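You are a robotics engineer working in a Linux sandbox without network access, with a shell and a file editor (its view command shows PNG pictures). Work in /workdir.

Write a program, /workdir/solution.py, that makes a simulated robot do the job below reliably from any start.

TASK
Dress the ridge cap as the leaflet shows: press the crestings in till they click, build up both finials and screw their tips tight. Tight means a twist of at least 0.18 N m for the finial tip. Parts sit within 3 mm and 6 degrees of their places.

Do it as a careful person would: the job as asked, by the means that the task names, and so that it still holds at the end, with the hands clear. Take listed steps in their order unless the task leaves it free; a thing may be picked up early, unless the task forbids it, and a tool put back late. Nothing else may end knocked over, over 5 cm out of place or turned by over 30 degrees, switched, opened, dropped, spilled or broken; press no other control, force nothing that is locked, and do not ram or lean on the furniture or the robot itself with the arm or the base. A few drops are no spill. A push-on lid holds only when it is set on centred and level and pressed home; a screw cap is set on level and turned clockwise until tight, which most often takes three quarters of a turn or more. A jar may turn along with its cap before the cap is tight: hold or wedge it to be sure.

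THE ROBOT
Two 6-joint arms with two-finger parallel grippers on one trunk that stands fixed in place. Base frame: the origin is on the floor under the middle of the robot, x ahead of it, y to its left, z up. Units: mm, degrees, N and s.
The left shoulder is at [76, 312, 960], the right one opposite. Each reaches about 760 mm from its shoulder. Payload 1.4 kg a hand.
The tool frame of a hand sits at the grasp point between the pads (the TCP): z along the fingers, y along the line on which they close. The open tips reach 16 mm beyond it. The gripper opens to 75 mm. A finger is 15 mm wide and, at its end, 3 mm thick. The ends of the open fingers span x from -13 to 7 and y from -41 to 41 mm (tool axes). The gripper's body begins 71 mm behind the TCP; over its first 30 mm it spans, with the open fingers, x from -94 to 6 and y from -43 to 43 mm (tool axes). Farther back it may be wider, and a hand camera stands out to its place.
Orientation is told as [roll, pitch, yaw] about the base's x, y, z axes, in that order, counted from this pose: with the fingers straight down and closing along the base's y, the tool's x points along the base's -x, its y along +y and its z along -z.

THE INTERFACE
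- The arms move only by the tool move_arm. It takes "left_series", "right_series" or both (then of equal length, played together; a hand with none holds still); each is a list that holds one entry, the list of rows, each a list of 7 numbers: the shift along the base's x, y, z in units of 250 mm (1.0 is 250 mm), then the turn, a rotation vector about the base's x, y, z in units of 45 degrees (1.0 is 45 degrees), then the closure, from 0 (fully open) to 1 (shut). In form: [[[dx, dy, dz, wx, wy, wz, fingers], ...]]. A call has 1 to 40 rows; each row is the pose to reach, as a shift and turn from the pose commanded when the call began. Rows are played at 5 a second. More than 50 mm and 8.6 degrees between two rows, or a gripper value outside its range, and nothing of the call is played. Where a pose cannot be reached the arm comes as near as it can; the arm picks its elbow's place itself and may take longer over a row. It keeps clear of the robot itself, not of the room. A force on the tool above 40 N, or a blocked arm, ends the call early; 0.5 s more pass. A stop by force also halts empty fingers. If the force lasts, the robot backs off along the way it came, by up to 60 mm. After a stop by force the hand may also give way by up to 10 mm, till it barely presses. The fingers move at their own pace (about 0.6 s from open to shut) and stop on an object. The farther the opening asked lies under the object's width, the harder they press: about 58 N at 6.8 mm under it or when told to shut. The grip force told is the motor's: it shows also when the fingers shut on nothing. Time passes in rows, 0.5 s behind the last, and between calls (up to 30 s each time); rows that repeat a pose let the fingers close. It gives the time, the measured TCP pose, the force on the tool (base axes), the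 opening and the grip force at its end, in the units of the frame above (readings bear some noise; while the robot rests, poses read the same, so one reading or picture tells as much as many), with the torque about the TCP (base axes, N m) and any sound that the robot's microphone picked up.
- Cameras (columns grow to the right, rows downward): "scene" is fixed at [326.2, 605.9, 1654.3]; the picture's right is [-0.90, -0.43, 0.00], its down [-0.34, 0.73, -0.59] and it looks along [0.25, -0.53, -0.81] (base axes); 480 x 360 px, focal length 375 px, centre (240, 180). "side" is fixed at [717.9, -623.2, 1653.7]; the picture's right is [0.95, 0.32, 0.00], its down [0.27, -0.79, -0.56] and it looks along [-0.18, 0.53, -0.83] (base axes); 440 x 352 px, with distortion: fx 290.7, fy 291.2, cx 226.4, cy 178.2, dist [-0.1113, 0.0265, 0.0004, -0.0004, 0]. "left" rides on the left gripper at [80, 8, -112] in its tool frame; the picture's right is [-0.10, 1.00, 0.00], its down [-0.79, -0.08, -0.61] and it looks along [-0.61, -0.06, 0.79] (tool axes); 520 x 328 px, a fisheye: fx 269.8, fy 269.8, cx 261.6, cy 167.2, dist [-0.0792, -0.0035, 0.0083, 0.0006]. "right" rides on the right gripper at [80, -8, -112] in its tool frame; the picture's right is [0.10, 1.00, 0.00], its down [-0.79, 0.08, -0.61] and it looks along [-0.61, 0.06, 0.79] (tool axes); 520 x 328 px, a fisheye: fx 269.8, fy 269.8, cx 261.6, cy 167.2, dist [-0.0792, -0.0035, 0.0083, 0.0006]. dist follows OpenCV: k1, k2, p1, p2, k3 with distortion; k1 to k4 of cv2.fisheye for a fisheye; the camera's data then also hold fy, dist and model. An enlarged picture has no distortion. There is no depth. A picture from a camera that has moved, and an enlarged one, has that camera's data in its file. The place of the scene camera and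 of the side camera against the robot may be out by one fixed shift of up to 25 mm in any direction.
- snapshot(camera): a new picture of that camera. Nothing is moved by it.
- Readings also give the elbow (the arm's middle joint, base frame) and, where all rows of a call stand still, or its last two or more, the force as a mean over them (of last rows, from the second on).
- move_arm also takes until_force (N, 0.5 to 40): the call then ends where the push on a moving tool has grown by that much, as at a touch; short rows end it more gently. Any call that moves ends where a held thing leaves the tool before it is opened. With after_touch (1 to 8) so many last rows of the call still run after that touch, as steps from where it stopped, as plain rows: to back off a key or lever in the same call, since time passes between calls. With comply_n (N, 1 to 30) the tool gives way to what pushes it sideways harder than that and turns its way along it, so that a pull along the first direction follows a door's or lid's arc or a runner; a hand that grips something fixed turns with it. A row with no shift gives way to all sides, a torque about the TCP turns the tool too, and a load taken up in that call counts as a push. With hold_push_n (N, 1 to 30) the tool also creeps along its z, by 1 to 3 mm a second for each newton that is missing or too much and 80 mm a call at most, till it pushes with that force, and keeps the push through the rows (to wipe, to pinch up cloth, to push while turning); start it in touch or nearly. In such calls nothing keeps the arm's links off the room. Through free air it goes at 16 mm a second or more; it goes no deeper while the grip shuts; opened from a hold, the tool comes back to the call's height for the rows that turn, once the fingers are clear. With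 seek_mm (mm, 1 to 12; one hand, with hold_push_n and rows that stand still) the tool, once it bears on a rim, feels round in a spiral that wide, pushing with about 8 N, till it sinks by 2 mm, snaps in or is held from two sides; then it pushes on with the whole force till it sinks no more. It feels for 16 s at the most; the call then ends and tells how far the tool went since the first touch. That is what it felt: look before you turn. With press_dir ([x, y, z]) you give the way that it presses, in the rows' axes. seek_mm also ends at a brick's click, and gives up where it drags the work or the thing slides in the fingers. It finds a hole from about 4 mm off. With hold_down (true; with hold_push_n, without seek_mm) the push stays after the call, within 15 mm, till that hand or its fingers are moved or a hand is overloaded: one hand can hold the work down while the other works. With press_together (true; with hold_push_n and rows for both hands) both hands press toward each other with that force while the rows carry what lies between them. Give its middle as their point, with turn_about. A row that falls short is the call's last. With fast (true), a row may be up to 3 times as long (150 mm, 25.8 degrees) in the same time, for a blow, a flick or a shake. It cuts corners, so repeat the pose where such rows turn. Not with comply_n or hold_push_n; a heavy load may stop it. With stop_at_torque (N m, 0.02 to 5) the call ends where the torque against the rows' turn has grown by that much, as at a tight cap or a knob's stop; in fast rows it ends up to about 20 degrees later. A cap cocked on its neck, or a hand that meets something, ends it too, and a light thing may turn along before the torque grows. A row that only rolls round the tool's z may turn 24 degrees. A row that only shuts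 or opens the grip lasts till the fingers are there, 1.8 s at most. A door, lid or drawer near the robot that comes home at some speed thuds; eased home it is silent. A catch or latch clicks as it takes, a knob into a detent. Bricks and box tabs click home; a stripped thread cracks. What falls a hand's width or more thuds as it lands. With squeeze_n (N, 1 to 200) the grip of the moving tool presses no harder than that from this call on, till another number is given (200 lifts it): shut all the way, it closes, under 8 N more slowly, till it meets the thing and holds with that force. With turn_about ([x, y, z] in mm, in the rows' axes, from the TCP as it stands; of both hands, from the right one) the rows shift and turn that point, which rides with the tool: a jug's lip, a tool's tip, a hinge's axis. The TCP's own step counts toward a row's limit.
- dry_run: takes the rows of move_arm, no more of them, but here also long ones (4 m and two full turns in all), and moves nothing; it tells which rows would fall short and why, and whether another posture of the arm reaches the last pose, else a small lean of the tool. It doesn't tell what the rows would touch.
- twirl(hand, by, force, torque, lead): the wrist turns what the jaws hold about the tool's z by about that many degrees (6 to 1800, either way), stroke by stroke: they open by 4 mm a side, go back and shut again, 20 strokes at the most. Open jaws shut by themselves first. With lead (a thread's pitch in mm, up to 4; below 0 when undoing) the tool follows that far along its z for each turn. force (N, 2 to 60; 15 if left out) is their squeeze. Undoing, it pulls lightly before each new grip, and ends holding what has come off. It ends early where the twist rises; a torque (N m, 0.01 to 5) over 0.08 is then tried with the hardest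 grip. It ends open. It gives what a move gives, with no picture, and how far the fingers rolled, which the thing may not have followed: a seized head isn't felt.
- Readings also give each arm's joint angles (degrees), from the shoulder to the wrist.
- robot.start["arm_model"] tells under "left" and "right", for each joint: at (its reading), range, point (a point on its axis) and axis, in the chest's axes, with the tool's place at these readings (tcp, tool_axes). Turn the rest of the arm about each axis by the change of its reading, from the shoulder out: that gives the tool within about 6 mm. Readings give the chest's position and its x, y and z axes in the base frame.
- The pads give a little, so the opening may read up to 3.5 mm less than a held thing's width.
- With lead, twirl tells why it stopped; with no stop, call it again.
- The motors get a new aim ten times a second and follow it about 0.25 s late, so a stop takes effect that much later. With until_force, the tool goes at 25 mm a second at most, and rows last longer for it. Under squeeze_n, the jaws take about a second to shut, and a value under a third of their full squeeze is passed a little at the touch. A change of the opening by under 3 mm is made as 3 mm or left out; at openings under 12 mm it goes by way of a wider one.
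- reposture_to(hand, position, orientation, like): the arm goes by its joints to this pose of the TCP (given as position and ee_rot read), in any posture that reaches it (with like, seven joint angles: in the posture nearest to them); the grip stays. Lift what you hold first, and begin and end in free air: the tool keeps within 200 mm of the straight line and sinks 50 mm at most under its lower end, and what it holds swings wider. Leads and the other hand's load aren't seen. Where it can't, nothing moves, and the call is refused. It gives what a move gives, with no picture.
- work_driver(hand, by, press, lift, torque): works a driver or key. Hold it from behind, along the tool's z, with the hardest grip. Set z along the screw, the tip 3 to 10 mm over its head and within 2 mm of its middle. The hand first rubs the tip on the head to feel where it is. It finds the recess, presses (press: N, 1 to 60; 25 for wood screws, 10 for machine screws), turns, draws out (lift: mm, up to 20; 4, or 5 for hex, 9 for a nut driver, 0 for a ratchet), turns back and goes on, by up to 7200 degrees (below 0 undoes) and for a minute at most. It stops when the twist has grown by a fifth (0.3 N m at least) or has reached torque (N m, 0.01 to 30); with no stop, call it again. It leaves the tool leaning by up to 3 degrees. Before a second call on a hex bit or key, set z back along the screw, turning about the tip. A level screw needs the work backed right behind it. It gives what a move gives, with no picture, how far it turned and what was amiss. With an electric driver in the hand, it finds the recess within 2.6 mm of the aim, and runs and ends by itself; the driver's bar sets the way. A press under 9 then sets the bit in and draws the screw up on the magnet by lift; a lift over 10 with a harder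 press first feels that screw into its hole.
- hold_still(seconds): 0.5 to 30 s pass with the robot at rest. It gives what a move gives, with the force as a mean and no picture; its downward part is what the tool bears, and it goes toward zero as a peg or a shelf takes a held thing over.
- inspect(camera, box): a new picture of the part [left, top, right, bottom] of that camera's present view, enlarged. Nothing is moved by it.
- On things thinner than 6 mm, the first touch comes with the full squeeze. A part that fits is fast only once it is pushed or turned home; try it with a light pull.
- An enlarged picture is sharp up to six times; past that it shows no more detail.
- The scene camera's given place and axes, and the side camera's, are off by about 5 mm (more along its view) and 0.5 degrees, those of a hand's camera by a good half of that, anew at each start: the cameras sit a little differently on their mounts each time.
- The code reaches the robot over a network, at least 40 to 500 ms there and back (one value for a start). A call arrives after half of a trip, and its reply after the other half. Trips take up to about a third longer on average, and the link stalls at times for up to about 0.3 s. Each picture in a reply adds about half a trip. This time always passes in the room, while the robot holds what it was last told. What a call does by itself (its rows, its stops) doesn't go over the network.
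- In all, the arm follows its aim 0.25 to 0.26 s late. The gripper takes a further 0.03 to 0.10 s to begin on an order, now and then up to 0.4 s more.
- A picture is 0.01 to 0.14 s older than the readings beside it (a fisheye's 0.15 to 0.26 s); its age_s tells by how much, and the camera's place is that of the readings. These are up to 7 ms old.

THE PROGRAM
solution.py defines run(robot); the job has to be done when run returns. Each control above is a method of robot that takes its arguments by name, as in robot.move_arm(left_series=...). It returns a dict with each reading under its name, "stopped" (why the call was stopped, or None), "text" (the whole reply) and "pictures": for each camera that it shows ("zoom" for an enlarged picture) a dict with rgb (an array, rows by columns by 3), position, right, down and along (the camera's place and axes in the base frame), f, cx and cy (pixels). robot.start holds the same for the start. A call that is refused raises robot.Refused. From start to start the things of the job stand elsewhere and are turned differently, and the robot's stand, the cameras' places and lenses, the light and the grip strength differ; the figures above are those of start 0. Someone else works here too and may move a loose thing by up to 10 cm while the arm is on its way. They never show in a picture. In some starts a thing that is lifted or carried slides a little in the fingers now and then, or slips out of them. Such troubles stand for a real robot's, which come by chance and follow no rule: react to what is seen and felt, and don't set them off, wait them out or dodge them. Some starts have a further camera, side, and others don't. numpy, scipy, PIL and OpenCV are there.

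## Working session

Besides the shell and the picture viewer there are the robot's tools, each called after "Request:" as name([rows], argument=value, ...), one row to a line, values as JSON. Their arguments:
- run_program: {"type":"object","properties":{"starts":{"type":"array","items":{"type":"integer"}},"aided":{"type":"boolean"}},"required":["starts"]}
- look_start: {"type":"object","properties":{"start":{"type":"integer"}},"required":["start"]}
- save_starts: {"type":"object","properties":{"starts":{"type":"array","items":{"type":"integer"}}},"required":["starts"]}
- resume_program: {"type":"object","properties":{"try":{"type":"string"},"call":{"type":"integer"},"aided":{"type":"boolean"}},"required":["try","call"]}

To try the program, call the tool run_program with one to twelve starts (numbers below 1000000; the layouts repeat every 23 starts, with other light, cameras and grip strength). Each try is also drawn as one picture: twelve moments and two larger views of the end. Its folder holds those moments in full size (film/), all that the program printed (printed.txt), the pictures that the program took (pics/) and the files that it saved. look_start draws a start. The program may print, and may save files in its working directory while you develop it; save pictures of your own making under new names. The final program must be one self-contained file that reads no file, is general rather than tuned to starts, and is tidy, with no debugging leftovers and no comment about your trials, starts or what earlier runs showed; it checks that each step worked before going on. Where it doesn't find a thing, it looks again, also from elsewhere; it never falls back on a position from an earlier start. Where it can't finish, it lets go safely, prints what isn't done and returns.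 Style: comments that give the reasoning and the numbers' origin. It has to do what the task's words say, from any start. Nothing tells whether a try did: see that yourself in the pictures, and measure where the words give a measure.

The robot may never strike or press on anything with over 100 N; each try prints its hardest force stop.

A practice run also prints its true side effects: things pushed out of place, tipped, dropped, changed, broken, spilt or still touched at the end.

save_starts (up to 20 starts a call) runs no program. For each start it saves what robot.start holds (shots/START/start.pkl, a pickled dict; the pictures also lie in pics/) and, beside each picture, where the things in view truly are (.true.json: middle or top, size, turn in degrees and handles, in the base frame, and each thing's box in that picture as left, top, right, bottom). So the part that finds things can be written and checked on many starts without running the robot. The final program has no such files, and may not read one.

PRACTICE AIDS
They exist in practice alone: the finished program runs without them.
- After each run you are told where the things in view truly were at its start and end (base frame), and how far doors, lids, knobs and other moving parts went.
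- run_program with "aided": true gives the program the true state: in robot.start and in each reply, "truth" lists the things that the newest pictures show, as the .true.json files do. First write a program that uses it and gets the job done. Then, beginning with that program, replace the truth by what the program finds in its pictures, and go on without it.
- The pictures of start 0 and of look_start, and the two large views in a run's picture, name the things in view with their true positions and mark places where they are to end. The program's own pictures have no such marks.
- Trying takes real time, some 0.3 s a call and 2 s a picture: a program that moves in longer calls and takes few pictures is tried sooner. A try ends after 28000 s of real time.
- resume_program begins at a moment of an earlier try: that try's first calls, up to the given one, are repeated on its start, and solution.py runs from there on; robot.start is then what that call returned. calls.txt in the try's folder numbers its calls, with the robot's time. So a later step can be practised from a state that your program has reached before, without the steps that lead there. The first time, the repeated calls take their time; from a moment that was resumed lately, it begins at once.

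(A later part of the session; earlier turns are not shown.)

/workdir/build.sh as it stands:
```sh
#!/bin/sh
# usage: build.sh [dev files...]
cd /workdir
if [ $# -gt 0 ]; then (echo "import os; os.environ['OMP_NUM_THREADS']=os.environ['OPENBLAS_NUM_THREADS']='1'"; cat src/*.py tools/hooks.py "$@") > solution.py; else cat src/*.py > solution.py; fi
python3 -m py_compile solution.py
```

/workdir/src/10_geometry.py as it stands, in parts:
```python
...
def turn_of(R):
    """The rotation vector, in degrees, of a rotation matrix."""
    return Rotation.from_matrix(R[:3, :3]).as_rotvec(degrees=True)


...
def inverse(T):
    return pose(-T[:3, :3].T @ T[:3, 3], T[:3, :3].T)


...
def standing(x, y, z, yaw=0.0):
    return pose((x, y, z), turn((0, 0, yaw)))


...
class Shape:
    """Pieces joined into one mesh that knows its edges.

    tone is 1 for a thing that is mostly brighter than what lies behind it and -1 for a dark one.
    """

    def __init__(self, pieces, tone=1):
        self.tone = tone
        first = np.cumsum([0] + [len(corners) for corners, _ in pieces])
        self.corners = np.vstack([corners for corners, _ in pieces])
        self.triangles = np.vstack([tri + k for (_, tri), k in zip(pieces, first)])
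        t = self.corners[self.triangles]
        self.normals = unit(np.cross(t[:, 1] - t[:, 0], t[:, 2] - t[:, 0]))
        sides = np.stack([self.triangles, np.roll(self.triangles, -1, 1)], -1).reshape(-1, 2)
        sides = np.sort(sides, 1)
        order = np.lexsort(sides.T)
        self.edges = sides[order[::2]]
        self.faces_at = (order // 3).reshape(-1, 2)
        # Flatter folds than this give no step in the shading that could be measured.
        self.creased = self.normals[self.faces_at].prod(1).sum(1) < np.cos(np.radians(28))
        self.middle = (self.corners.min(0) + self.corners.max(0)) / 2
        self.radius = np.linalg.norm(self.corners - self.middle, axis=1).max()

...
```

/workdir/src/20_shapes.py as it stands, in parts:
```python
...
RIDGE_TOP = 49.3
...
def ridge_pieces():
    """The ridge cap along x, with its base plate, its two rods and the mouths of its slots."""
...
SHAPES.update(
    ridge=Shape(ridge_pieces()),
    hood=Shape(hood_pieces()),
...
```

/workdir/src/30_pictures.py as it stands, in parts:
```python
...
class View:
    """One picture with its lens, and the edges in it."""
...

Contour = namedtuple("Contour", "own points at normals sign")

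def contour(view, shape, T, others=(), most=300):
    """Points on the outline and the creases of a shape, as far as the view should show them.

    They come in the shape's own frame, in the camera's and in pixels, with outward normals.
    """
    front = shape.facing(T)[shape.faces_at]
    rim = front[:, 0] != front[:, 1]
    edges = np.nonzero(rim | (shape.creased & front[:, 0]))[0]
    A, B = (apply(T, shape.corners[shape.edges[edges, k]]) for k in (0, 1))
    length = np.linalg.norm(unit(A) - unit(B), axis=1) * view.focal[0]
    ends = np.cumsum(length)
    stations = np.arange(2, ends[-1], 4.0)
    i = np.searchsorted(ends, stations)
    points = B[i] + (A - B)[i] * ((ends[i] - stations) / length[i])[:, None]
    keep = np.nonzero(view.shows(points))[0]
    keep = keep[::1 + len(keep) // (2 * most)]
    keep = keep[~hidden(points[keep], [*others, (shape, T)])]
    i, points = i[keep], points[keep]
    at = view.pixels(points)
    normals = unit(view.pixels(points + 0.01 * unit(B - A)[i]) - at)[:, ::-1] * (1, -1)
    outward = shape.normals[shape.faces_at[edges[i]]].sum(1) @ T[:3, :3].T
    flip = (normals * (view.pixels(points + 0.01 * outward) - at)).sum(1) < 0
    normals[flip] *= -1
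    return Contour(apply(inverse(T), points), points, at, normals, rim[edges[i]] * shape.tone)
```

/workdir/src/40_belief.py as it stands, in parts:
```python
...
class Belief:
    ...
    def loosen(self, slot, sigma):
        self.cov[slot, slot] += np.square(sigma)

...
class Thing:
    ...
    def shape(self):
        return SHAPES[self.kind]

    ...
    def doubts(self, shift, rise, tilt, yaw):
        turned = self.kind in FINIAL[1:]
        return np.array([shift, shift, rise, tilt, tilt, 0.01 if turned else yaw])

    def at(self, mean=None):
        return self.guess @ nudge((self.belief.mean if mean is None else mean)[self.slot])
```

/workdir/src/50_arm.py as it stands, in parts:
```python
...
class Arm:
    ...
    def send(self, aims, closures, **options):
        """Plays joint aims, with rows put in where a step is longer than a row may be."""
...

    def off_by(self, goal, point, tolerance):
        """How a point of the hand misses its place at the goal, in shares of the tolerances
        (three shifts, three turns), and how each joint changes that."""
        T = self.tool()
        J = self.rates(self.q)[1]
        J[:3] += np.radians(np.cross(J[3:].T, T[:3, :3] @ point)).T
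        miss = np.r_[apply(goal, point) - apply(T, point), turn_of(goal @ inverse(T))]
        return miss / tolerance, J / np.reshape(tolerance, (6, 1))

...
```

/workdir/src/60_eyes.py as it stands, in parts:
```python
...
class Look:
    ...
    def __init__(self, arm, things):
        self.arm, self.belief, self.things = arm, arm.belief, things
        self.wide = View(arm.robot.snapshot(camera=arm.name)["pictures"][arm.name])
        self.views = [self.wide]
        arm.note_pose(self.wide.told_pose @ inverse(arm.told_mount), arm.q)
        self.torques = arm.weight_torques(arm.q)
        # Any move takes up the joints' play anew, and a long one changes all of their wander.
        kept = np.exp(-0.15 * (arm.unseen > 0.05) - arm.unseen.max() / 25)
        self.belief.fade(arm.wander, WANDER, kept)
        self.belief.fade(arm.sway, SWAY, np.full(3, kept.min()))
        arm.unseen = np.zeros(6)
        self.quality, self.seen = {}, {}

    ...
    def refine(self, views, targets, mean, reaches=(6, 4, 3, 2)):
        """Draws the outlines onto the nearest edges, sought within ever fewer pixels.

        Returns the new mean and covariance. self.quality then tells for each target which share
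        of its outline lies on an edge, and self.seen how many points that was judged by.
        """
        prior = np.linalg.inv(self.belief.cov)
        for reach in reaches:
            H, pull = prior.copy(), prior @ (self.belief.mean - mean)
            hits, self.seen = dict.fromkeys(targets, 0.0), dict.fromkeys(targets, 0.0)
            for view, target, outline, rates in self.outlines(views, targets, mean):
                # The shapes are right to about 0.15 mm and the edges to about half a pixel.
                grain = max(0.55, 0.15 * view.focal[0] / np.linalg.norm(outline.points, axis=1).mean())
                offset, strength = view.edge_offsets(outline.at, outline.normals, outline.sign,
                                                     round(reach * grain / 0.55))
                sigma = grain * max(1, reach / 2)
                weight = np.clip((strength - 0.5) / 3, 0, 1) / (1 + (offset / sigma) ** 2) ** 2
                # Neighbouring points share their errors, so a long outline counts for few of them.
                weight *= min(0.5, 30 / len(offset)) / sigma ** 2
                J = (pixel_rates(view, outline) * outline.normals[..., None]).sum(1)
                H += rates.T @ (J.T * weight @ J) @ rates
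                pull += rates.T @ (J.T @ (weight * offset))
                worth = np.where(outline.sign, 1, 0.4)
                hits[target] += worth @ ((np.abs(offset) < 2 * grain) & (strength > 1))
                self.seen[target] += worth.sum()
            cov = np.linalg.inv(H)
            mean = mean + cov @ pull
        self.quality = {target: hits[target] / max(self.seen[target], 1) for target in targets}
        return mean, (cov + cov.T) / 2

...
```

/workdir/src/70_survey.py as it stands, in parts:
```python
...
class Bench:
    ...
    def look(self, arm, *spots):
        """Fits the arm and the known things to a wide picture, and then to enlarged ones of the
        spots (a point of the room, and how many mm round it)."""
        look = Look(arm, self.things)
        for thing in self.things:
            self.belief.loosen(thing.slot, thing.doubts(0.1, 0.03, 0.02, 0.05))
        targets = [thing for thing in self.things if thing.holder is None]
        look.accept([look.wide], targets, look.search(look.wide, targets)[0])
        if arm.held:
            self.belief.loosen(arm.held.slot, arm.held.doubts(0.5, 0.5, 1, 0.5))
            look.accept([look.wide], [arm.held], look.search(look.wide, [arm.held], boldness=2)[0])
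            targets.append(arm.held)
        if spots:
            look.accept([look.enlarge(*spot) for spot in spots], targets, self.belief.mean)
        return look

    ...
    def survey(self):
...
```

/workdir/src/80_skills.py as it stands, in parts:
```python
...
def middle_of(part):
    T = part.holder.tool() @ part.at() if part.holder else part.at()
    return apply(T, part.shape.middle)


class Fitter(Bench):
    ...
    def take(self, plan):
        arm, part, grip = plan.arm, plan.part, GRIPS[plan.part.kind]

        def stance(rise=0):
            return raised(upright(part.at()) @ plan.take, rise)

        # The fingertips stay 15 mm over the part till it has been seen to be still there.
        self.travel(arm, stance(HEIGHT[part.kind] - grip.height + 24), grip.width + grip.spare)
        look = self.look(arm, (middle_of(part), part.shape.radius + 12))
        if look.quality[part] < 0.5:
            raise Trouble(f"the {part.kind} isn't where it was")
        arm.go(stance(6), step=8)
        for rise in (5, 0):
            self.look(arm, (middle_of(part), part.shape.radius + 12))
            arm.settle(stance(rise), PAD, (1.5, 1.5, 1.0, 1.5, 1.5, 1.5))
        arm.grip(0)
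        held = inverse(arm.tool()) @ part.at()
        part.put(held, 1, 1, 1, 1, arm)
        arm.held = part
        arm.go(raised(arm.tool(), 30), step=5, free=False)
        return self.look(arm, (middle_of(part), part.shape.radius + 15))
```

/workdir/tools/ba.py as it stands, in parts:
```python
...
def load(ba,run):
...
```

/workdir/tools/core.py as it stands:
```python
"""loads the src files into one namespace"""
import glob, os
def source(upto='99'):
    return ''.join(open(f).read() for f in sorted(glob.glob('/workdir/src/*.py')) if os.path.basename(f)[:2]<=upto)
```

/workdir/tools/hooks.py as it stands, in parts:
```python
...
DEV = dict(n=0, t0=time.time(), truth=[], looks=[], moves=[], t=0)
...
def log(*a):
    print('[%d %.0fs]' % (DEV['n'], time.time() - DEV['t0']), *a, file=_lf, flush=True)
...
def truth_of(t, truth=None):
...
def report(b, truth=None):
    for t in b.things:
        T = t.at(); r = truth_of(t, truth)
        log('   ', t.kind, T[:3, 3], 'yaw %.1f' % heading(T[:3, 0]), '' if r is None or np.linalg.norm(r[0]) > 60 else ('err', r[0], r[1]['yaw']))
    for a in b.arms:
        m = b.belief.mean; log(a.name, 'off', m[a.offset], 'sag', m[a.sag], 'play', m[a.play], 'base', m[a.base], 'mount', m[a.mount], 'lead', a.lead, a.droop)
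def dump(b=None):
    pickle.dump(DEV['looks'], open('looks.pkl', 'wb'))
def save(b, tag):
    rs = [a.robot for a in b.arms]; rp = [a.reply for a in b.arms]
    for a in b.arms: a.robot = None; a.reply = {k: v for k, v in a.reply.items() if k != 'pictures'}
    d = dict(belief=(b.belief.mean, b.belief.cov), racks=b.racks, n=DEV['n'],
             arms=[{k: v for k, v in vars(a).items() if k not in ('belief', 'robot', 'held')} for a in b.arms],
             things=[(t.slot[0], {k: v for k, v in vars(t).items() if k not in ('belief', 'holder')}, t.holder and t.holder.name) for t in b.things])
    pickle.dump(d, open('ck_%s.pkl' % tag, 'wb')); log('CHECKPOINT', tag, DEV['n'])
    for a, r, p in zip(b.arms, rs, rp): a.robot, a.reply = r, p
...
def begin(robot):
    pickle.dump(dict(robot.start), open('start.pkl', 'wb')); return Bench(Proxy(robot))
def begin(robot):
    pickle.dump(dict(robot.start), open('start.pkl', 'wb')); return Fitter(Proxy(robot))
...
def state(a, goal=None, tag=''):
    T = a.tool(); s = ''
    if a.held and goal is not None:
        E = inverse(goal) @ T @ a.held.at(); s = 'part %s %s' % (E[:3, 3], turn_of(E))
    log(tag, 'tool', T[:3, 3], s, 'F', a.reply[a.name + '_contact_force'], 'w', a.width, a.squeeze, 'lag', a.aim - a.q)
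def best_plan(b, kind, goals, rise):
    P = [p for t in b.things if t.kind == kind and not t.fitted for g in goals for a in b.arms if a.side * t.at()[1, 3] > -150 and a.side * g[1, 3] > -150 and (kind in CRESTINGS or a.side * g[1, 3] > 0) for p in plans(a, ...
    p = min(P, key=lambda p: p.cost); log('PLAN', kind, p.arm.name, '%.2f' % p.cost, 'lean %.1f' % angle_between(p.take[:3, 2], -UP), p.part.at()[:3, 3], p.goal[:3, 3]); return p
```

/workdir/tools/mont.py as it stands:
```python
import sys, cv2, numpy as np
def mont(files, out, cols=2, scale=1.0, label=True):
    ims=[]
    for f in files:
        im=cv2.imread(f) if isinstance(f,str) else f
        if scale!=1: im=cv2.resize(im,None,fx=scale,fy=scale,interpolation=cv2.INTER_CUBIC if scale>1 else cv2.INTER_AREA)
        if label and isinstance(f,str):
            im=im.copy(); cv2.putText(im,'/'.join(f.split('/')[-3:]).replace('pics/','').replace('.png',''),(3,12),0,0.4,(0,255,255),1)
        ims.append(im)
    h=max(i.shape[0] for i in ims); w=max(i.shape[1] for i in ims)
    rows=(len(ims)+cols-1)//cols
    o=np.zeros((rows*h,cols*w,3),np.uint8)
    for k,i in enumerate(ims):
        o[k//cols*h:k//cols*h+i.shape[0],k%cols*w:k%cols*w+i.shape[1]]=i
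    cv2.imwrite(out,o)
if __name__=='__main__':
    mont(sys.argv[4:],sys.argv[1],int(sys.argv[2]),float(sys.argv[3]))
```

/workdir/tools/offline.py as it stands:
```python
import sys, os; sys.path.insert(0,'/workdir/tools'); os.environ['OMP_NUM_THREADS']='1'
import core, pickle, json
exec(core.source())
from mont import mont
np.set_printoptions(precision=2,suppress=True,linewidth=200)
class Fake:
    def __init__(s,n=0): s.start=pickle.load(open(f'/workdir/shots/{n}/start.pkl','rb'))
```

Request:
run_program(starts=[0], aided=true)

```text
start 0: the program crashed; ended at 61 s after 60 calls; force stops 0; side effects: none; picture: runs/016_start0/film.png
truly, at the start (base frame, mm): end hood middle [773.0, 346.0, 767.0], turned 68.0 degrees; weather washer middle [454.0, 254.0, 744.0], turned 76.0 degrees; finial pedestal middle [571.0, 234.0, 758.0], turned 84.0 degrees; finial globe middle [560.0, 321.0, 762.0], turned 56.0 degrees; finial collar middle [453.0, 318.0, 746.0], turned 77.0 degrees; end hood middle [676.0, -370.0, 767.0], turned -94.0 degrees; weather washer middle [650.0, -468.0, 744.0], turned -98.0 degrees; finial pedestal middle [459.0, -441.0, 758.0], turned -117.0 degrees; finial globe middle [574.0, -339.0, 762.0], turned -76.0 degrees; finial collar middle [494.0, -323.0, 746.0], turned -77.0 degrees; lily cresting middle [527.0, 68.0, 793.0], turned -97.0 degrees; clover cresting middle [518.0, -4.0, 783.0], turned -97.0 degrees; ring cresting middle [536.0, 139.0, 774.0], turned -97.0 degrees; finial tip middle [538.0, 441.0, 779.0], turned -117.0 degrees; lily cresting middle [514.0, -238.0, 793.0], turned -99.0 degrees; clover cresting middle [537.0, -96.0, 783.0], turned -99.0 degrees
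truly, at the end (base frame, mm): end hood middle [773.0, 346.0, 767.0], turned 68.0 degrees; weather washer middle [454.0, 254.0, 744.0], turned 76.0 degrees; finial pedestal middle [571.0, 234.0, 758.0], turned 84.0 degrees; finial globe middle [560.0, 321.0, 762.0], turned 56.0 degrees; finial collar middle [453.0, 318.0, 746.0], turned 77.0 degrees; end hood middle [676.0, -370.0, 767.0], turned -94.0 degrees; weather washer middle [650.0, -468.0, 744.0], turned -98.0 degrees; finial pedestal middle [459.0, -441.0, 758.0], turned -117.0 degrees; finial globe middle [574.0, -339.0, 762.0], turned -76.0 degrees; finial collar middle [494.0, -323.0, 746.0], turned -77.0 degrees; lily cresting middle [527.0, 68.0, 793.0], turned -97.0 degrees; clover cresting middle [518.0, -4.0, 783.0], turned -97.0 degrees; ring cresting middle [536.0, 139.0, 774.0], turned -97.0 degrees; finial tip middle [538.0, 441.0, 779.0], turned -117.0 degrees; lily cresting middle [514.0, -238.0, 793.0], turned -99.0 degrees; clover cresting middle [537.0, -96.0, 783.0], turned -99.0 degrees
Traceback (most recent call last):
  File "solution.py", line 1349, in run
    b.take(p); state(p.arm); log('in hand', (inverse(p.take) ), p.part.at(), truth_of(p.part)); save(b, 'held'); dump()
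    ~~~~~~^^^
  File "solution.py", line 1233, in take
    raise Trouble(f"the {part.kind} isn't where it was")
<run_path>.Trouble: the lily isn't where it was
```

```bash
cd /workdir; tail -n 48 runs/016_start0/log.txt | cut -c1-240; head -5 runs/016_start0/calls.txt
```

```text
[22 25s]   fit l [22] d [-0.22 -0.17  0.57] [ 0.16 -0.04 -0.29] globe:0.84/127
[24 28s]   fit l [24] d [-0.48 -0.22 -0.17] [ 0.04 -0.03 -0.12] lily:0.68/311
[25 29s]   fit l [25] d [-0.29 -0.63  0.22] [0.02 0.05 0.09] tip:0.81/80
[27 32s]   fit l [27] d [-2.99  1.18 -0.75] [-0.26  0.36 -0.88] ridge:0.62/207 clover:0.46/47 ring:0.23/40 washer:0.86/32 globe:0.87/32 lily:0.54/46 tip:0.89/36
[28 33s]   fit l [28] d [-1.83  0.08  0.29] [ 0.12 -0.17 -0.18] hood:0.71/281
[30 36s]   fit l [30] d [-0.01 -0.08  0.04] [ 0.   -0.   -0.01] collar:0.76/130
[32 38s]   fit l [32] d [-0.83  1.91  0.1 ] [ 0.17  0.05 -0.16] ridge:0.57/236 ring:0.20/44 globe:0.75/22 lily:0.67/46 hood:0.29/64
[33 39s]   fit l [33] d [-0.28  0.23  0.31] [ 0.03 -0.01  0.02] pedestal:0.63/138
[37 43s]   fit r [37] d [0. 0. 0.] [ 0.  0. -0.] f1:0.83/83 f-1:0.84/85
[39 44s]   fit r [37, 38, 39] d [0. 0. 0.] [ 0.  0. -0.] f1:0.83/297 f-1:0.83/294
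[40 45s]   fit r [40] d [-3.7  -1.14  1.83] [ 1.13  0.86 -0.79] ridge:0.57/356 clover:0.73/68 ring:0.72/38 washer:0.92/20 globe:0.91/21 lily:0.59/52 tip:0.55/7 hood:0.85/38 pedestal:0.86/33
[41 46s]   fit r [41] d [-0.7   0.27 -0.91] [ 0.11  0.   -0.04] hood:0.75/223
[42 47s]   fit r [42] d [ 0.4  -0.06 -0.64] [ 0.06 -0.03  0.04] globe:0.85/104
[43 49s]   fit r [43] d [0.14 0.03 0.08] [-0.01  0.02  0.01] lily:0.65/252
[44 50s]   fit r [44] d [ 0.39  0.02 -0.01] [0.   0.   0.04] pedestal:0.85/46
[45 51s]   fit r [45] d [0.04 0.09 0.1 ] [-0.01  0.02  0.  ] tip:0.92/63
[46 53s]   fit r [46] d [ 0.09  0.03 -0.  ] [0.   0.   0.01] washer:0.96/54
[47 54s]   fit r [47] d [0.02 0.12 0.  ] [-0.   -0.    0.01] clover:0.71/317
[48 55s]   fit r [48] d [-0.03 -0.02 -0.07] [ 0.   -0.01 -0.01] ring:0.88/220
[49 57s]   fit r [49] d [ 0.16 -0.07 -0.05] [0.01 0.   0.01] collar:0.77/96
[51 59s]   fit r [51] d [ 0.01 -1.    0.09] [-0.13 -0.07 -0.2 ] ridge:0.60/296 clover:0.63/68 ring:0.68/35 washer:0.86/20 globe:0.91/19 lily:0.63/48 tip:0.94/22 hood:0.84/36 collar:0.73/17 pedestal:0.83/31 hood:0.81/36 globe:0.86/29 lily:0.
[53 61s]   fit r [53] d [1.49 0.35 0.96] [ 0.13 -0.17 -0.48] ridge:0.64/209 clover:0.61/42 ring:0.75/26 lily:0.67/34 hood:0.89/27 pedestal:0.71/20 hood:0.82/54 globe:0.83/32 lily:0.65/55 pedestal:0.86/54 tip:0.93/39 washer:0.93/23 clover:0.
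[55 63s]   fit r [55] d [0.28 1.45 0.17] [ 0.19  0.01 -0.  ] ridge:0.66/296 hood:0.88/26 hood:0.82/76 globe:0.78/31 lily:0.65/30 washer:0.90/31 clover:0.69/52 ring:0.80/41
[57 66s]     ridge [666.55 -47.11 740.01] yaw 91.5 
[57 66s]     clover [511.97  -0.97 759.94] yaw 83.7 ('err', array([-5.98,  3.02,  1.04]), -97.0)
[57 66s]     ring [527.3  141.72 759.84] yaw 83.8 ('err', array([-8.69,  2.71,  0.19]), -97.0)
[57 66s]     washer [446.78 258.21 739.36] yaw -0.0 ('err', array([-7.23,  4.21, -0.64]), 76.0)
[57 66s]     globe [550.85 327.09 740.25] yaw -0.0 ('err', array([-9.14,  6.1 ,  0.25]), 56.0)
[57 66s]     lily [522.    73.89 759.9 ] yaw 83.6 ('err', array([-4.96,  5.87, -0.1 ]), -97.0)
[57 66s]     tip [526.74 447.08 740.57] yaw -0.0 ('err', array([-11.29,   6.08,   1.07]), -117.0)
[57 66s]     hood [759.92 343.29 739.18] yaw 69.3 ('err', array([-7.8 , 11.23, -0.81]), 68.0)
[57 66s]     collar [445.15 324.41 740.13] yaw -0.0 ('err', array([-7.85,  6.41,  0.13]), 77.0)
[57 66s]     pedestal [562.99 240.43 739.5 ] yaw -0.0 ('err', array([-8.01,  6.44, -0.5 ]), 84.0)
[57 66s]     hood [ 678.75 -350.97  740.05] yaw -93.8 ('err', array([1.77, 4.19, 0.06]), -94.0)
[57 66s]     globe [ 573.4  -336.16  740.64] yaw -0.0 ('err', array([-0.59,  2.83,  0.64]), -76.0)
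[57 66s]     lily [ 511.81 -235.88  759.9 ] yaw 81.6 ('err', array([-2.21,  2.09, -0.1 ]), -99.0)
[57 66s]     pedestal [ 459.54 -440.84  739.97] yaw 0.0 ('err', array([ 0.53,  0.16, -0.03]), -117.0)
[57 66s]     tip [ 527.15 -417.35  740.26] yaw 0.0 
[57 66s]     washer [ 652.36 -465.53  739.64] yaw -0.0 ('err', array([ 2.36,  2.47, -0.36]), -98.0)
[57 66s]     clover [532.61 -93.63 759.74] yaw 81.6 ('err', array([-4.38,  2.37,  0.84]), -99.0)
[57 66s]     ring [ 521.84 -164.86  760.03] yaw 81.5 
[57 66s]     collar [ 493.21 -321.25  740.58] yaw -0.0 ('err', array([-0.79,  1.75,  0.58]), -77.0)
[57 66s] left off [-0.24  0.35 -0.01  1.7   0.23 -4.25] sag [ 0.    0.02 -0.    0.43  0.3   0.  ] play [-0.1   0.01 -0.   -0.08 -0.17 -0.14] base [-1.16  0.35  2.3 ] mount [ 0.74 -4.71 -0.15  0.2  -0.    0.13] lead [0.29 0.96 0.87 1.18 0.9 
[57 66s] right off [-0.12 -0.33  0.06  0.73 -1.17  1.5 ] sag [ 0.   -0.    0.    0.41  0.28  0.  ] play [-0.09 -0.    0.   -0.08 -0.16 -0.17] base [ 0.39 -1.99 -0.8 ] mount [-2.45 -2.69  1.94  0.1  -0.12  0.02] lead [0.39 1.09 0.9  0.71 0.7
[57 66s] CHECKPOINT survey 57
[57 68s] PLAN lily right 0.62 lean 52.5 [ 511.81 -235.88  759.9 ] [667.21 -72.14 789.29]
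[59 71s]   fit r [59] d [0.82 0.51 0.4 ] [ 0.22 -0.03  0.11] ridge:0.63/185 hood:1.00/8 hood:0.79/56 globe:0.82/50 lily:0.67/129 tip:0.91/61 washer:0.87/26 clover:0.70/133 ring:0.75/107
[60 72s]   fit r [60] d [-0.01 -0.07  0.03] [-0.   -0.02  0.02] ridge:0.41/323 hood:0.86/104 globe:0.33/53 lily:0.42/295 ring:0.55/120
1 0.8 s reposture_to
2 3.8 s move_arm
3 4.0 s snapshot
4 4.4 s inspect
5 4.7 s inspect
```

```bash
cd /workdir; head -n 12 runs/016_start0/log.txt | cut -c1-240; R=runs/016_start0; ls $R | tr '\n' ' '; python3 tools/mont.py v/m.png 2 0.9 $R/o0059.jpg $R/o0060.jpg $R/o0007.jpg $R/o0032.jpg
```

```text
[3 3s]   fit l [3] d [0. 0. 0.] [ 0. -0.  0.] f1:0.88/85 f-1:0.90/84
[5 4s]   fit l [3, 4, 5] d [0. 0. 0.] [ 0. -0.  0.] f1:0.88/299 f-1:0.84/302
[6 6s]   fit l [6] d [ -1.1    1.53 -10.49] [ 1.57  1.24 -0.56] ridge:0.59/343
[7 7s]   fit l [7] d [-0.51  0.28  0.49] [ 0.06  0.08 -0.  ] ridge:0.59/339
[14 16s]   fit l [14] d [-2.51  1.19  3.52] [0.19 0.54 0.4 ] clover:0.66/255
[16 19s]   fit l [16] d [-1.08  0.19  1.74] [0.23 0.1  0.05] ring:0.74/217
[19 22s]   fit l [19] d [ 1.55  0.7  -0.08] [-0.24 -0.06 -1.89] ridge:0.61/289 clover:0.70/69 ring:0.71/50
[20 23s]   fit l [20] d [-0.37 -0.89  0.9 ] [ 0.09  0.04 -0.07] washer:0.93/125
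[22 25s]   fit l [22] d [-0.22 -0.17  0.57] [ 0.16 -0.04 -0.29] globe:0.84/127
[24 28s]   fit l [24] d [-0.48 -0.22 -0.17] [ 0.04 -0.03 -0.12] lily:0.68/311
[25 29s]   fit l [25] d [-0.29 -0.63  0.22] [0.02 0.05 0.09] tip:0.81/80
[27 32s]   fit l [27] d [-2.99  1.18 -0.75] [-0.26  0.36 -0.88] ridge:0.62/207 clover:0.46/47 ring:0.23/40 washer:0.86/32 globe:0.87/32 lily:0.54/46 tip:0.89/36
calls.txt ck_survey.pkl film film.png log.txt o0003.jpg o0004.jpg o0005.jpg o0006.jpg o0007.jpg o0014.jpg o0016.jpg o0019.jpg o0020.jpg o0022.jpg o0024.jpg o0025.jpg o0027.jpg o0028.jpg o0030.jpg o0032.jpg o0033.jpg o0037.jpg o0038.jpg o0039.jpg o0040.jpg o0041.jpg o0042.jpg o0043.jpg o0044.jpg o0045.jpg o0046.jpg o0047.jpg o0048.jpg o0049.jpg o0051.jpg o0053.jpg o0055.jpg o0059.jpg o0060.jpg pics printed.txt solution.py start.pkl 
```

View /workdir/v/m.png

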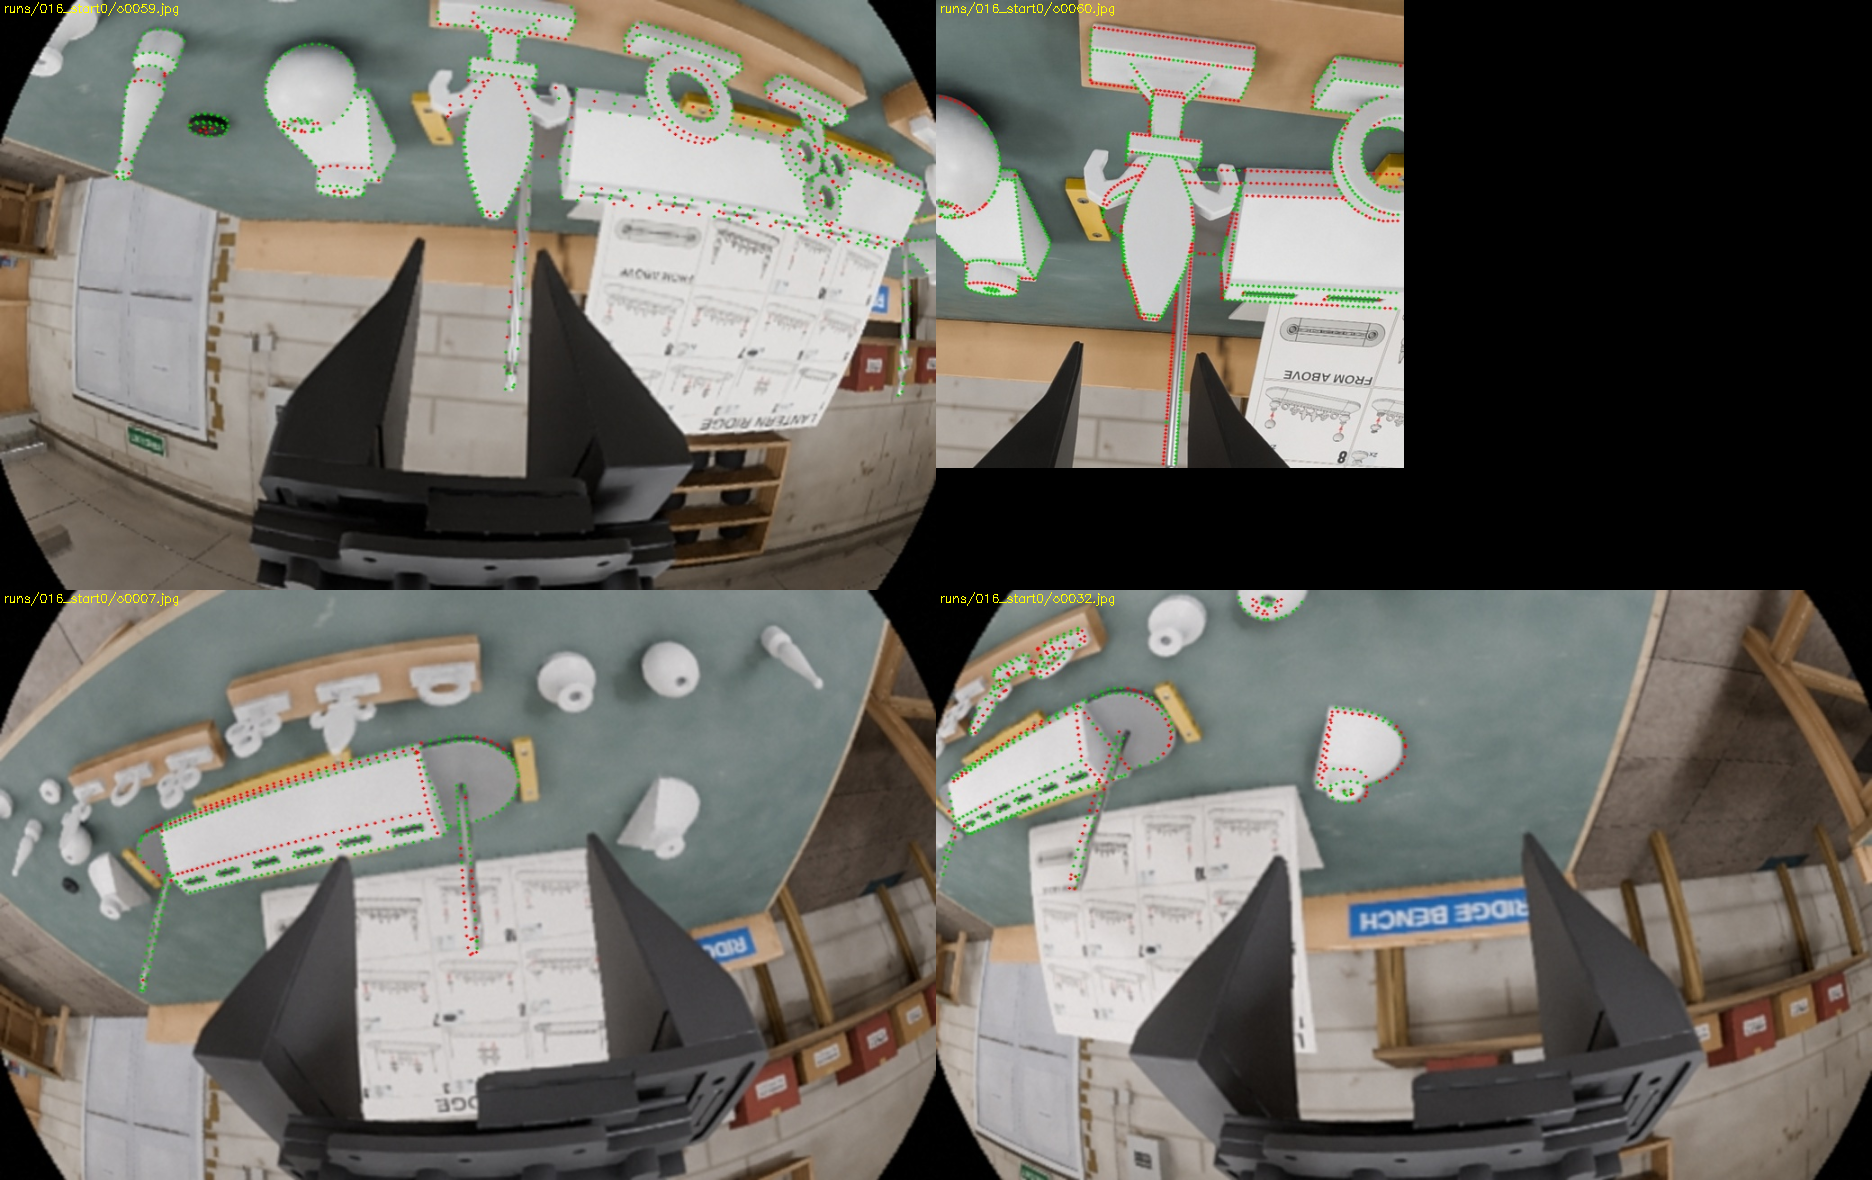

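```bash
cd /workdir; cat > tools/ed.py <<'E'
def sub(f,a,b,n=1):
    f=f if f.startswith('/') else '/workdir/'+f
    s=open(f).read(); assert a in s,(f,a); open(f,'w').write(s.replace(a,b,n))
def cut(f,a,b,new):
    f=f if f.startswith('/') else '/workdir/'+f
    s=open(f).read(); i=s.index(a); j=s.index(b,i) if b else len(s); open(f,'w').write(s[:i]+new+s[j:])
E
PYTHONPATH=tools python3 - <<'E'
from ed import *
sub('src/10_geometry.py','''    tone is 1 for a thing that is mostly brighter than what lies behind it and -1 for a dark one.
''','''    tone, for all pieces or for each, is 1 for one that is mostly brighter than what lies behind
    it, -1 for a dark one and 0 for a grey one.
''')
sub('src/10_geometry.py','''        self.tone = tone
''','')
sub('src/10_geometry.py','''        # Flatter folds''','''        self.tone = np.repeat(np.broadcast_to(tone, len(pieces)), np.diff(first))[self.edges[:, 0]]
        # Flatter folds''')
sub('src/30_pictures.py','"own points at normals sign")','"own points at normals rim sign")')
sub('src/30_pictures.py','normals, rim[edges[i]] * shape.tone)','normals, rim[edges[i]],\n                   (rim * shape.tone)[edges[i]])')
sub('src/60_eyes.py','np.where(outline.sign, 1, 0.4)','np.where(outline.rim, 1, 0.4)')
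sub('src/20_shapes.py','ridge=Shape(ridge_pieces()),','ridge=Shape(ridge_pieces(), tone=[0, 1, 0, 0] + 6 * [-1]),')
sub('src/70_survey.py','''            self.belief.loosen(thing.slot, thing.doubts(0.1, 0.03, 0.02, 0.05))
''','''            self.belief.loosen(thing.slot, thing.doubts(0.25, 0.05, 0.03, 0.1))
        # Nothing is taken for settled, or an early misfit would never be shaken off.
        self.belief.loosen(arm.offset, [0.05, 0.05, 0.05, 0.1, 0.1, 0.1])
        self.belief.loosen(arm.base, 0.3)
''')
sub('src/80_skills.py','''        look = self.look(arm, (middle_of(part), part.shape.radius + 12))
        if look''','''        self.belief.loosen(part.slot, part.doubts(2, 0.5, 0.3, 2))
        look = self.look(arm, (middle_of(part), part.shape.radius + 12))
        if look''')
sub('src/80_skills.py','< 0.5','< 0.4')
E
cat > tools/x4.py <<'E'
def run(robot):
  try:
    b = begin(robot); b.survey(); report(b, DEV['truth0']); save(b, 'survey')
    p = best_plan(b, 'lily', [b.ridge.at() @ standing(s * 25, 0, RIDGE_TOP) for s in (1, -1)], 20)
    b.take(p); state(p.arm); log('in hand', (inverse(p.take) ), p.part.at(), truth_of(p.part)); save(b, 'held')
  finally: dump()
E
./build.sh tools/x4.py
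```

```text
(no output)
```

Request:
run_program(starts=[0], aided=true)

```text
start 0: the program crashed; ended at 59 s after 57 calls; force stops 0; side effects: none; picture: runs/017_start0/film.png
truly, at the start (base frame, mm): end hood middle [773.0, 346.0, 767.0], turned 68.0 degrees; weather washer middle [454.0, 254.0, 744.0], turned 76.0 degrees; finial pedestal middle [571.0, 234.0, 758.0], turned 84.0 degrees; finial globe middle [560.0, 321.0, 762.0], turned 56.0 degrees; finial collar middle [453.0, 318.0, 746.0], turned 77.0 degrees; end hood middle [676.0, -370.0, 767.0], turned -94.0 degrees; weather washer middle [650.0, -468.0, 744.0], turned -98.0 degrees; finial pedestal middle [459.0, -441.0, 758.0], turned -117.0 degrees; finial globe middle [574.0, -339.0, 762.0], turned -76.0 degrees; finial collar middle [494.0, -323.0, 746.0], turned -77.0 degrees; lily cresting middle [527.0, 68.0, 793.0], turned -97.0 degrees; clover cresting middle [518.0, -4.0, 783.0], turned -97.0 degrees; ring cresting middle [536.0, 139.0, 774.0], turned -97.0 degrees; finial tip middle [538.0, 441.0, 779.0], turned -117.0 degrees; lily cresting middle [514.0, -238.0, 793.0], turned -99.0 degrees; clover cresting middle [537.0, -96.0, 783.0], turned -99.0 degrees
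truly, at the end (base frame, mm): end hood middle [773.0, 346.0, 767.0], turned 68.0 degrees; weather washer middle [454.0, 254.0, 744.0], turned 76.0 degrees; finial pedestal middle [571.0, 234.0, 758.0], turned 84.0 degrees; finial globe middle [560.0, 321.0, 762.0], turned 56.0 degrees; finial collar middle [453.0, 318.0, 746.0], turned 77.0 degrees; end hood middle [676.0, -370.0, 767.0], turned -94.0 degrees; weather washer middle [650.0, -468.0, 744.0], turned -98.0 degrees; finial pedestal middle [459.0, -441.0, 758.0], turned -117.0 degrees; finial globe middle [574.0, -339.0, 762.0], turned -76.0 degrees; finial collar middle [494.0, -323.0, 746.0], turned -77.0 degrees; lily cresting middle [527.0, 68.0, 793.0], turned -97.0 degrees; clover cresting middle [518.0, -4.0, 783.0], turned -97.0 degrees; ring cresting middle [536.0, 139.0, 774.0], turned -97.0 degrees; finial tip middle [538.0, 441.0, 779.0], turned -117.0 degrees; lily cresting middle [514.0, -238.0, 793.0], turned -99.0 degrees; clover cresting middle [537.0, -96.0, 783.0], turned -99.0 degrees
Traceback (most recent call last):
  File "solution.py", line 1356, in run
    b.take(p); state(p.arm); log('in hand', (inverse(p.take) ), p.part.at(), truth_of(p.part)); save(b, 'held')
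    ~~~~~~^^^
  File "solution.py", line 1239, in take
    raise Trouble(f"the {part.kind} isn't where it was")
<run_path>.Trouble: the lily isn't where it was
```

```bash
cd /workdir; grep -v "^\[[0-9 s]*\]     " runs/017_start0/log.txt | cut -c1-200
```

```text
[3 3s]   fit l [3] d [0. 0. 0.] [ 0. -0.  0.] f1:0.88/85 f-1:0.90/84
[5 4s]   fit l [3, 4, 5] d [0. 0. 0.] [ 0. -0.  0.] f1:0.88/299 f-1:0.84/302
[6 6s]   fit l [6] d [-1.44  3.66 -8.25] [ 2.54  0.99 -0.87] ridge:0.68/344
[7 7s]   fit l [7] d [-0.85  0.41  0.79] [0.07 0.15 0.01] ridge:0.68/347
[9 9s]   fit l [9] d [-8.68 -2.53  4.51] [0.29 0.67 0.14] hood:0.72/225
[11 12s]   fit l [11] d [-0.21  1.37  1.17] [ 0.07  0.16 -0.39] globe:0.85/112
[12 13s]   fit l [12] d [-0.5  -0.24  0.28] [0.01 0.03 0.08] pedestal:0.53/192
[13 15s]   fit l [13] d [ 0.3  -0.14 -0.01] [ 0.   -0.01  0.08] lily:0.58/284
[14 16s]   fit l [14] d [ 0.26 -0.29 -0.05] [ 0.01 -0.03  0.11] clover:0.78/256
[18 21s]   fit l [18] d [-0.03 -0.02  0.1 ] [0.   0.   0.03] ring:0.90/222
[22 25s]   fit l [22] d [-0.23  0.42 -0.14] [-0.31 -0.02 -1.04] ridge:0.73/292 hood:0.83/22 globe:0.87/30 pedestal:0.80/46 lily:0.66/63 clover:0.68/75 ring:0.76/49
[23 27s]   fit l [23] d [ 0.08 -0.23  0.19] [ 0.    0.02 -0.01] washer:0.93/124
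[24 28s]   fit l [24] d [0.01 0.22 0.02] [ 0.01 -0.01 -0.01] tip:0.86/79
[25 29s]   fit l [25] d [0.07 0.   0.02] [ 0. -0. -0.] collar:0.76/101
[26 31s]   fit l [26] d [-1.31  2.64 -0.36] [ 0.07 -0.06 -0.43] lily:0.72/92
[28 33s]   fit l [28] d [-2.26  4.43  0.75] [-0.09 -0.23 -0.9 ] ridge:0.66/217 hood:0.78/48 globe:0.87/34 pedestal:0.88/41 lily:0.58/44 clover:0.56/49 ring:0.66/41 washer:0.87/33 tip:0.86/38 collar:0.
[30 35s]   fit l [30] d [-0.95  1.33  0.02] [ 0.05  0.05 -0.12] ridge:0.74/238 hood:0.75/64 globe:0.76/13 pedestal:0.82/42 lily:0.71/43 ring:0.80/46
[34 39s]   fit r [34] d [0. 0. 0.] [ 0. -0. -0.] f1:0.83/83 f-1:0.86/85
[36 40s]   fit r [34, 35, 36] d [0. 0. 0.] [ 0. -0. -0.] f1:0.83/298 f-1:0.85/293
[37 41s]   fit r [37] d [-4.65  6.95 -1.73] [ 1.16  0.98 -0.7 ] ridge:0.65/361 hood:0.89/38 globe:0.93/22 pedestal:0.82/30 lily:0.65/53 clover:0.67/70 ring:0.78/39 washer:0.91/17 tip:0.95/7 lily:0.59/
[38 42s]   fit r [38] d [-1.01  0.41  0.02] [ 0.01  0.03 -0.07] hood:0.76/225
[39 44s]   fit r [39] d [0.02 0.05 0.05] [-0.01 -0.    0.  ] globe:0.85/105
[40 45s]   fit r [40] d [0.34 0.06 0.11] [-0.01  0.01  0.04] pedestal:0.77/47
[41 46s]   fit r [41] d [-0.08  0.11  0.13] [-0.01  0.01 -0.01] tip:0.91/64
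[42 48s]   fit r [42] d [0.03 0.08 0.03] [-0.01 -0.01  0.01] washer:0.93/57
[43 49s]   fit r [43] d [0.02 0.03 0.13] [0.   0.02 0.01] clover:0.71/317
[44 51s]   fit r [44] d [-0.05 -0.04  0.09] [-0.    0.01 -0.01] ring:0.85/219
[45 52s]   fit r [45] d [ 0.09 -0.01  0.04] [-0.    0.    0.01] collar:0.75/97
[47 54s]   fit r [47] d [ 0.18 -0.14 -0.14] [ 0.03 -0.   -0.13] ridge:0.69/301 hood:0.86/37 globe:0.89/20 pedestal:0.77/30 lily:0.61/46 clover:0.65/66 ring:0.71/34 washer:0.93/22 tip:0.92/22 collar:0.
[50 58s]   fit r [50] d [-0.08  0.58  1.85] [ 0.11 -0.27 -0.1 ] ridge:0.73/208 hood:0.91/28 pedestal:0.66/19 lily:0.68/33 clover:0.66/44 ring:0.62/24 lily:0.62/55 hood:0.76/54 globe:0.84/32 pedestal:0
[52 60s]   fit r [52] d [0.07 0.49 0.68] [ 0.06 -0.06 -0.04] ridge:0.79/304 hood:0.85/22 lily:0.67/32 hood:0.76/77 globe:0.80/33 washer:0.93/33 clover:0.64/52 ring:0.81/40
[54 63s] left off [-0.48 -0.35  0.26  2.28  0.72 -4.33] sag [0.   0.01 0.02 0.45 0.29 0.  ] play [-0.09 -0.   -0.   -0.08 -0.15 -0.15] base [-2.77 -0.49  0.33] mount [ 0.68 -4.75 -0.16  0.18  0.02  0.
[54 63s] right off [ 0.49 -0.22  0.06  0.72 -1.05  1.81] sag [0.   0.01 0.   0.41 0.28 0.  ] play [-0.1  -0.01  0.   -0.08 -0.15 -0.14] base [0.23 0.84 0.08] mount [-2.49 -2.68  1.97  0.1  -0.1   0.02
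[54 63s] CHECKPOINT survey 54
[54 64s] PLAN lily right 0.62 lean 52.5 [ 509.56 -229.35  759.54] [663.42 -64.37 789.29]
[56 68s]   fit r [56] d [-0.48 -0.04 -0.41] [0.05 0.14 0.13] ridge:0.72/180 hood:0.96/10 lily:0.67/125 hood:0.80/59 globe:0.79/50 tip:0.93/58 washer:0.86/26 clover:0.73/130 ring:0.76/108
[57 69s]   fit r [57] d [-0.02  0.    0.03] [-0. -0.  0.] ridge:0.19/324 lily:0.28/299 hood:0.20/101 globe:0.12/52 ring:0.10/120
```

```bash
cd /workdir; R=runs/017_start0; cat $R/pics/056_right.json; echo; cat $R/pics/057_zoom.json; echo; tail -n 4 $R/calls.txt; python3 tools/mont.py v/m.png 2 0.9 $R/o0056.jpg $R/o0057.jpg
```

```text
54 51.8 s move_arm
55 57.7 s move_arm
56 57.9 s snapshot
57 58.4 s inspectcat: runs/017_start0/pics/056_right.json: No such file or directory
cat: runs/017_start0/pics/057_zoom.json: No such file or directory
```

View /workdir/v/m.png

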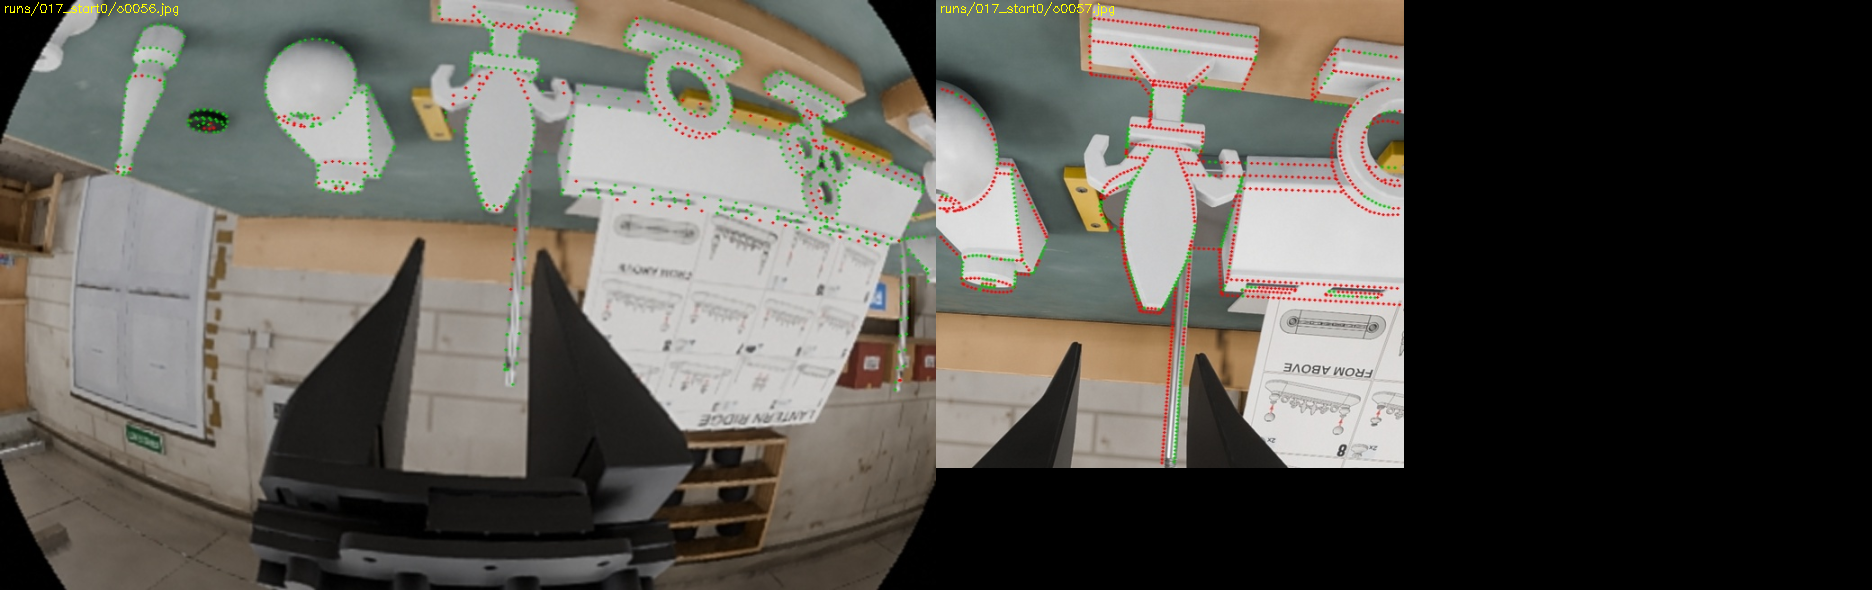

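```bash
cd /workdir; cat > /tmp/a.py <<'E'
exec(open('/workdir/tools/offline.py').read())
L=pickle.load(open('runs/017_start0/looks.pkl','rb'))
prev=None
for r in L:
    for n,p in r['views']:
        p['rgb']=np.zeros((8,8,3),np.uint8); T=View(p).told_pose
        if p.get('model'): prev=T
        else: print(n,T[:3,3]-prev[:3,3],turn_of(T@inverse(prev)),p.get('age_s'),end=' | ')
E
python3 /tmp/a.py; ls runs/017_start0/pics | tail -4
```

```text
4 [-0.1  0.   0.4] [0.   0.   0.03] 0.181 | 5 [-0.1  0.   0.5] [0.   0.01 0.04] 0.167 | 9 [0.1 0.  0. ] [-0.   -0.02  0.01] 0.172 | 11 [0.2 0.1 0.3] [ 0.   -0.05  0.01] 0.166 | 12 [0.2 0.1 0.3] [ 0.01 -0.06  0.01] 0.185 | 13 [0.3 0.1 0.3] [ 0.   -0.07  0.01] 0.177 | 14 [0.3 0.1 0.4] [ 0.   -0.08  0.02] 0.165 | 18 [0.5 0.  0.4] [-0.   -0.11  0.03] 0.16 | 23 [ 0.1 -0.2 -0.1] [-0.03 -0.02  0.02] 0.183 | 24 [ 0.  -0.2 -0.1] [-0.03 -0.01  0.01] 0.165 | 25 [ 0.  -0.2 -0.2] [-0.03 -0.    0.01] 0.177 | 26 [-0.1 -0.3 -0.2] [-0.03  0.01  0.  ] 0.176 | 35 [-0.1  0.   0. ] [-0.02  0.02 -0.06] 0.192 | 36 [0. 0. 0.] [-0.02  0.01 -0.06] 0.201 | 38 [0.  0.1 0. ] [ 0.   -0.01 -0.  ] 0.2 | 39 [0.  0.2 0. ] [ 0.01 -0.01 -0.02] 0.205 | 40 [0.  0.3 0.1] [ 0.01 -0.03 -0.02] 0.213 | 41 [0.1 0.3 0.1] [ 0.01 -0.04 -0.02] 0.219 | 42 [0.1 0.3 0.1] [ 0.01 -0.05 -0.02] 0.197 | 43 [0.2 0.3 0.1] [ 0.02 -0.06 -0.03] 0.202 | 44 [0.2 0.4 0.2] [ 0.02 -0.07 -0.03] 0.221 | 45 [0.2 0.4 0.2] [ 0.02 -0.08 -0.03] 0.216 | 57 [0.6 0.2 0.2] [ 0.   -0.12 -0.05] 0.197 | 066_right.json
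066_right.png
067_zoom.json
067_zoom.png
```

```bash
cd /workdir; PYTHONPATH=tools python3 - <<'E'
from ed import *
sub('src/50_arm.py','''    def off_by(''','''    def rest(self):
        """Takes the lead off the aims, so that the joints stop creeping, and waits a little:
        a picture shows the room as it was a quarter of a second before."""
        if np.abs(self.aim - self.q - self.droop).max() > 0.3:
            self.send([self.q + self.droop] * 2, [self.closure] * 2)

    def off_by(''')
sub('src/60_eyes.py','''        self.wide = View(arm.robot''','''        arm.rest()
        self.wide = View(arm.robot''')
E
./build.sh tools/x4.py
```

```text
(no output)
```

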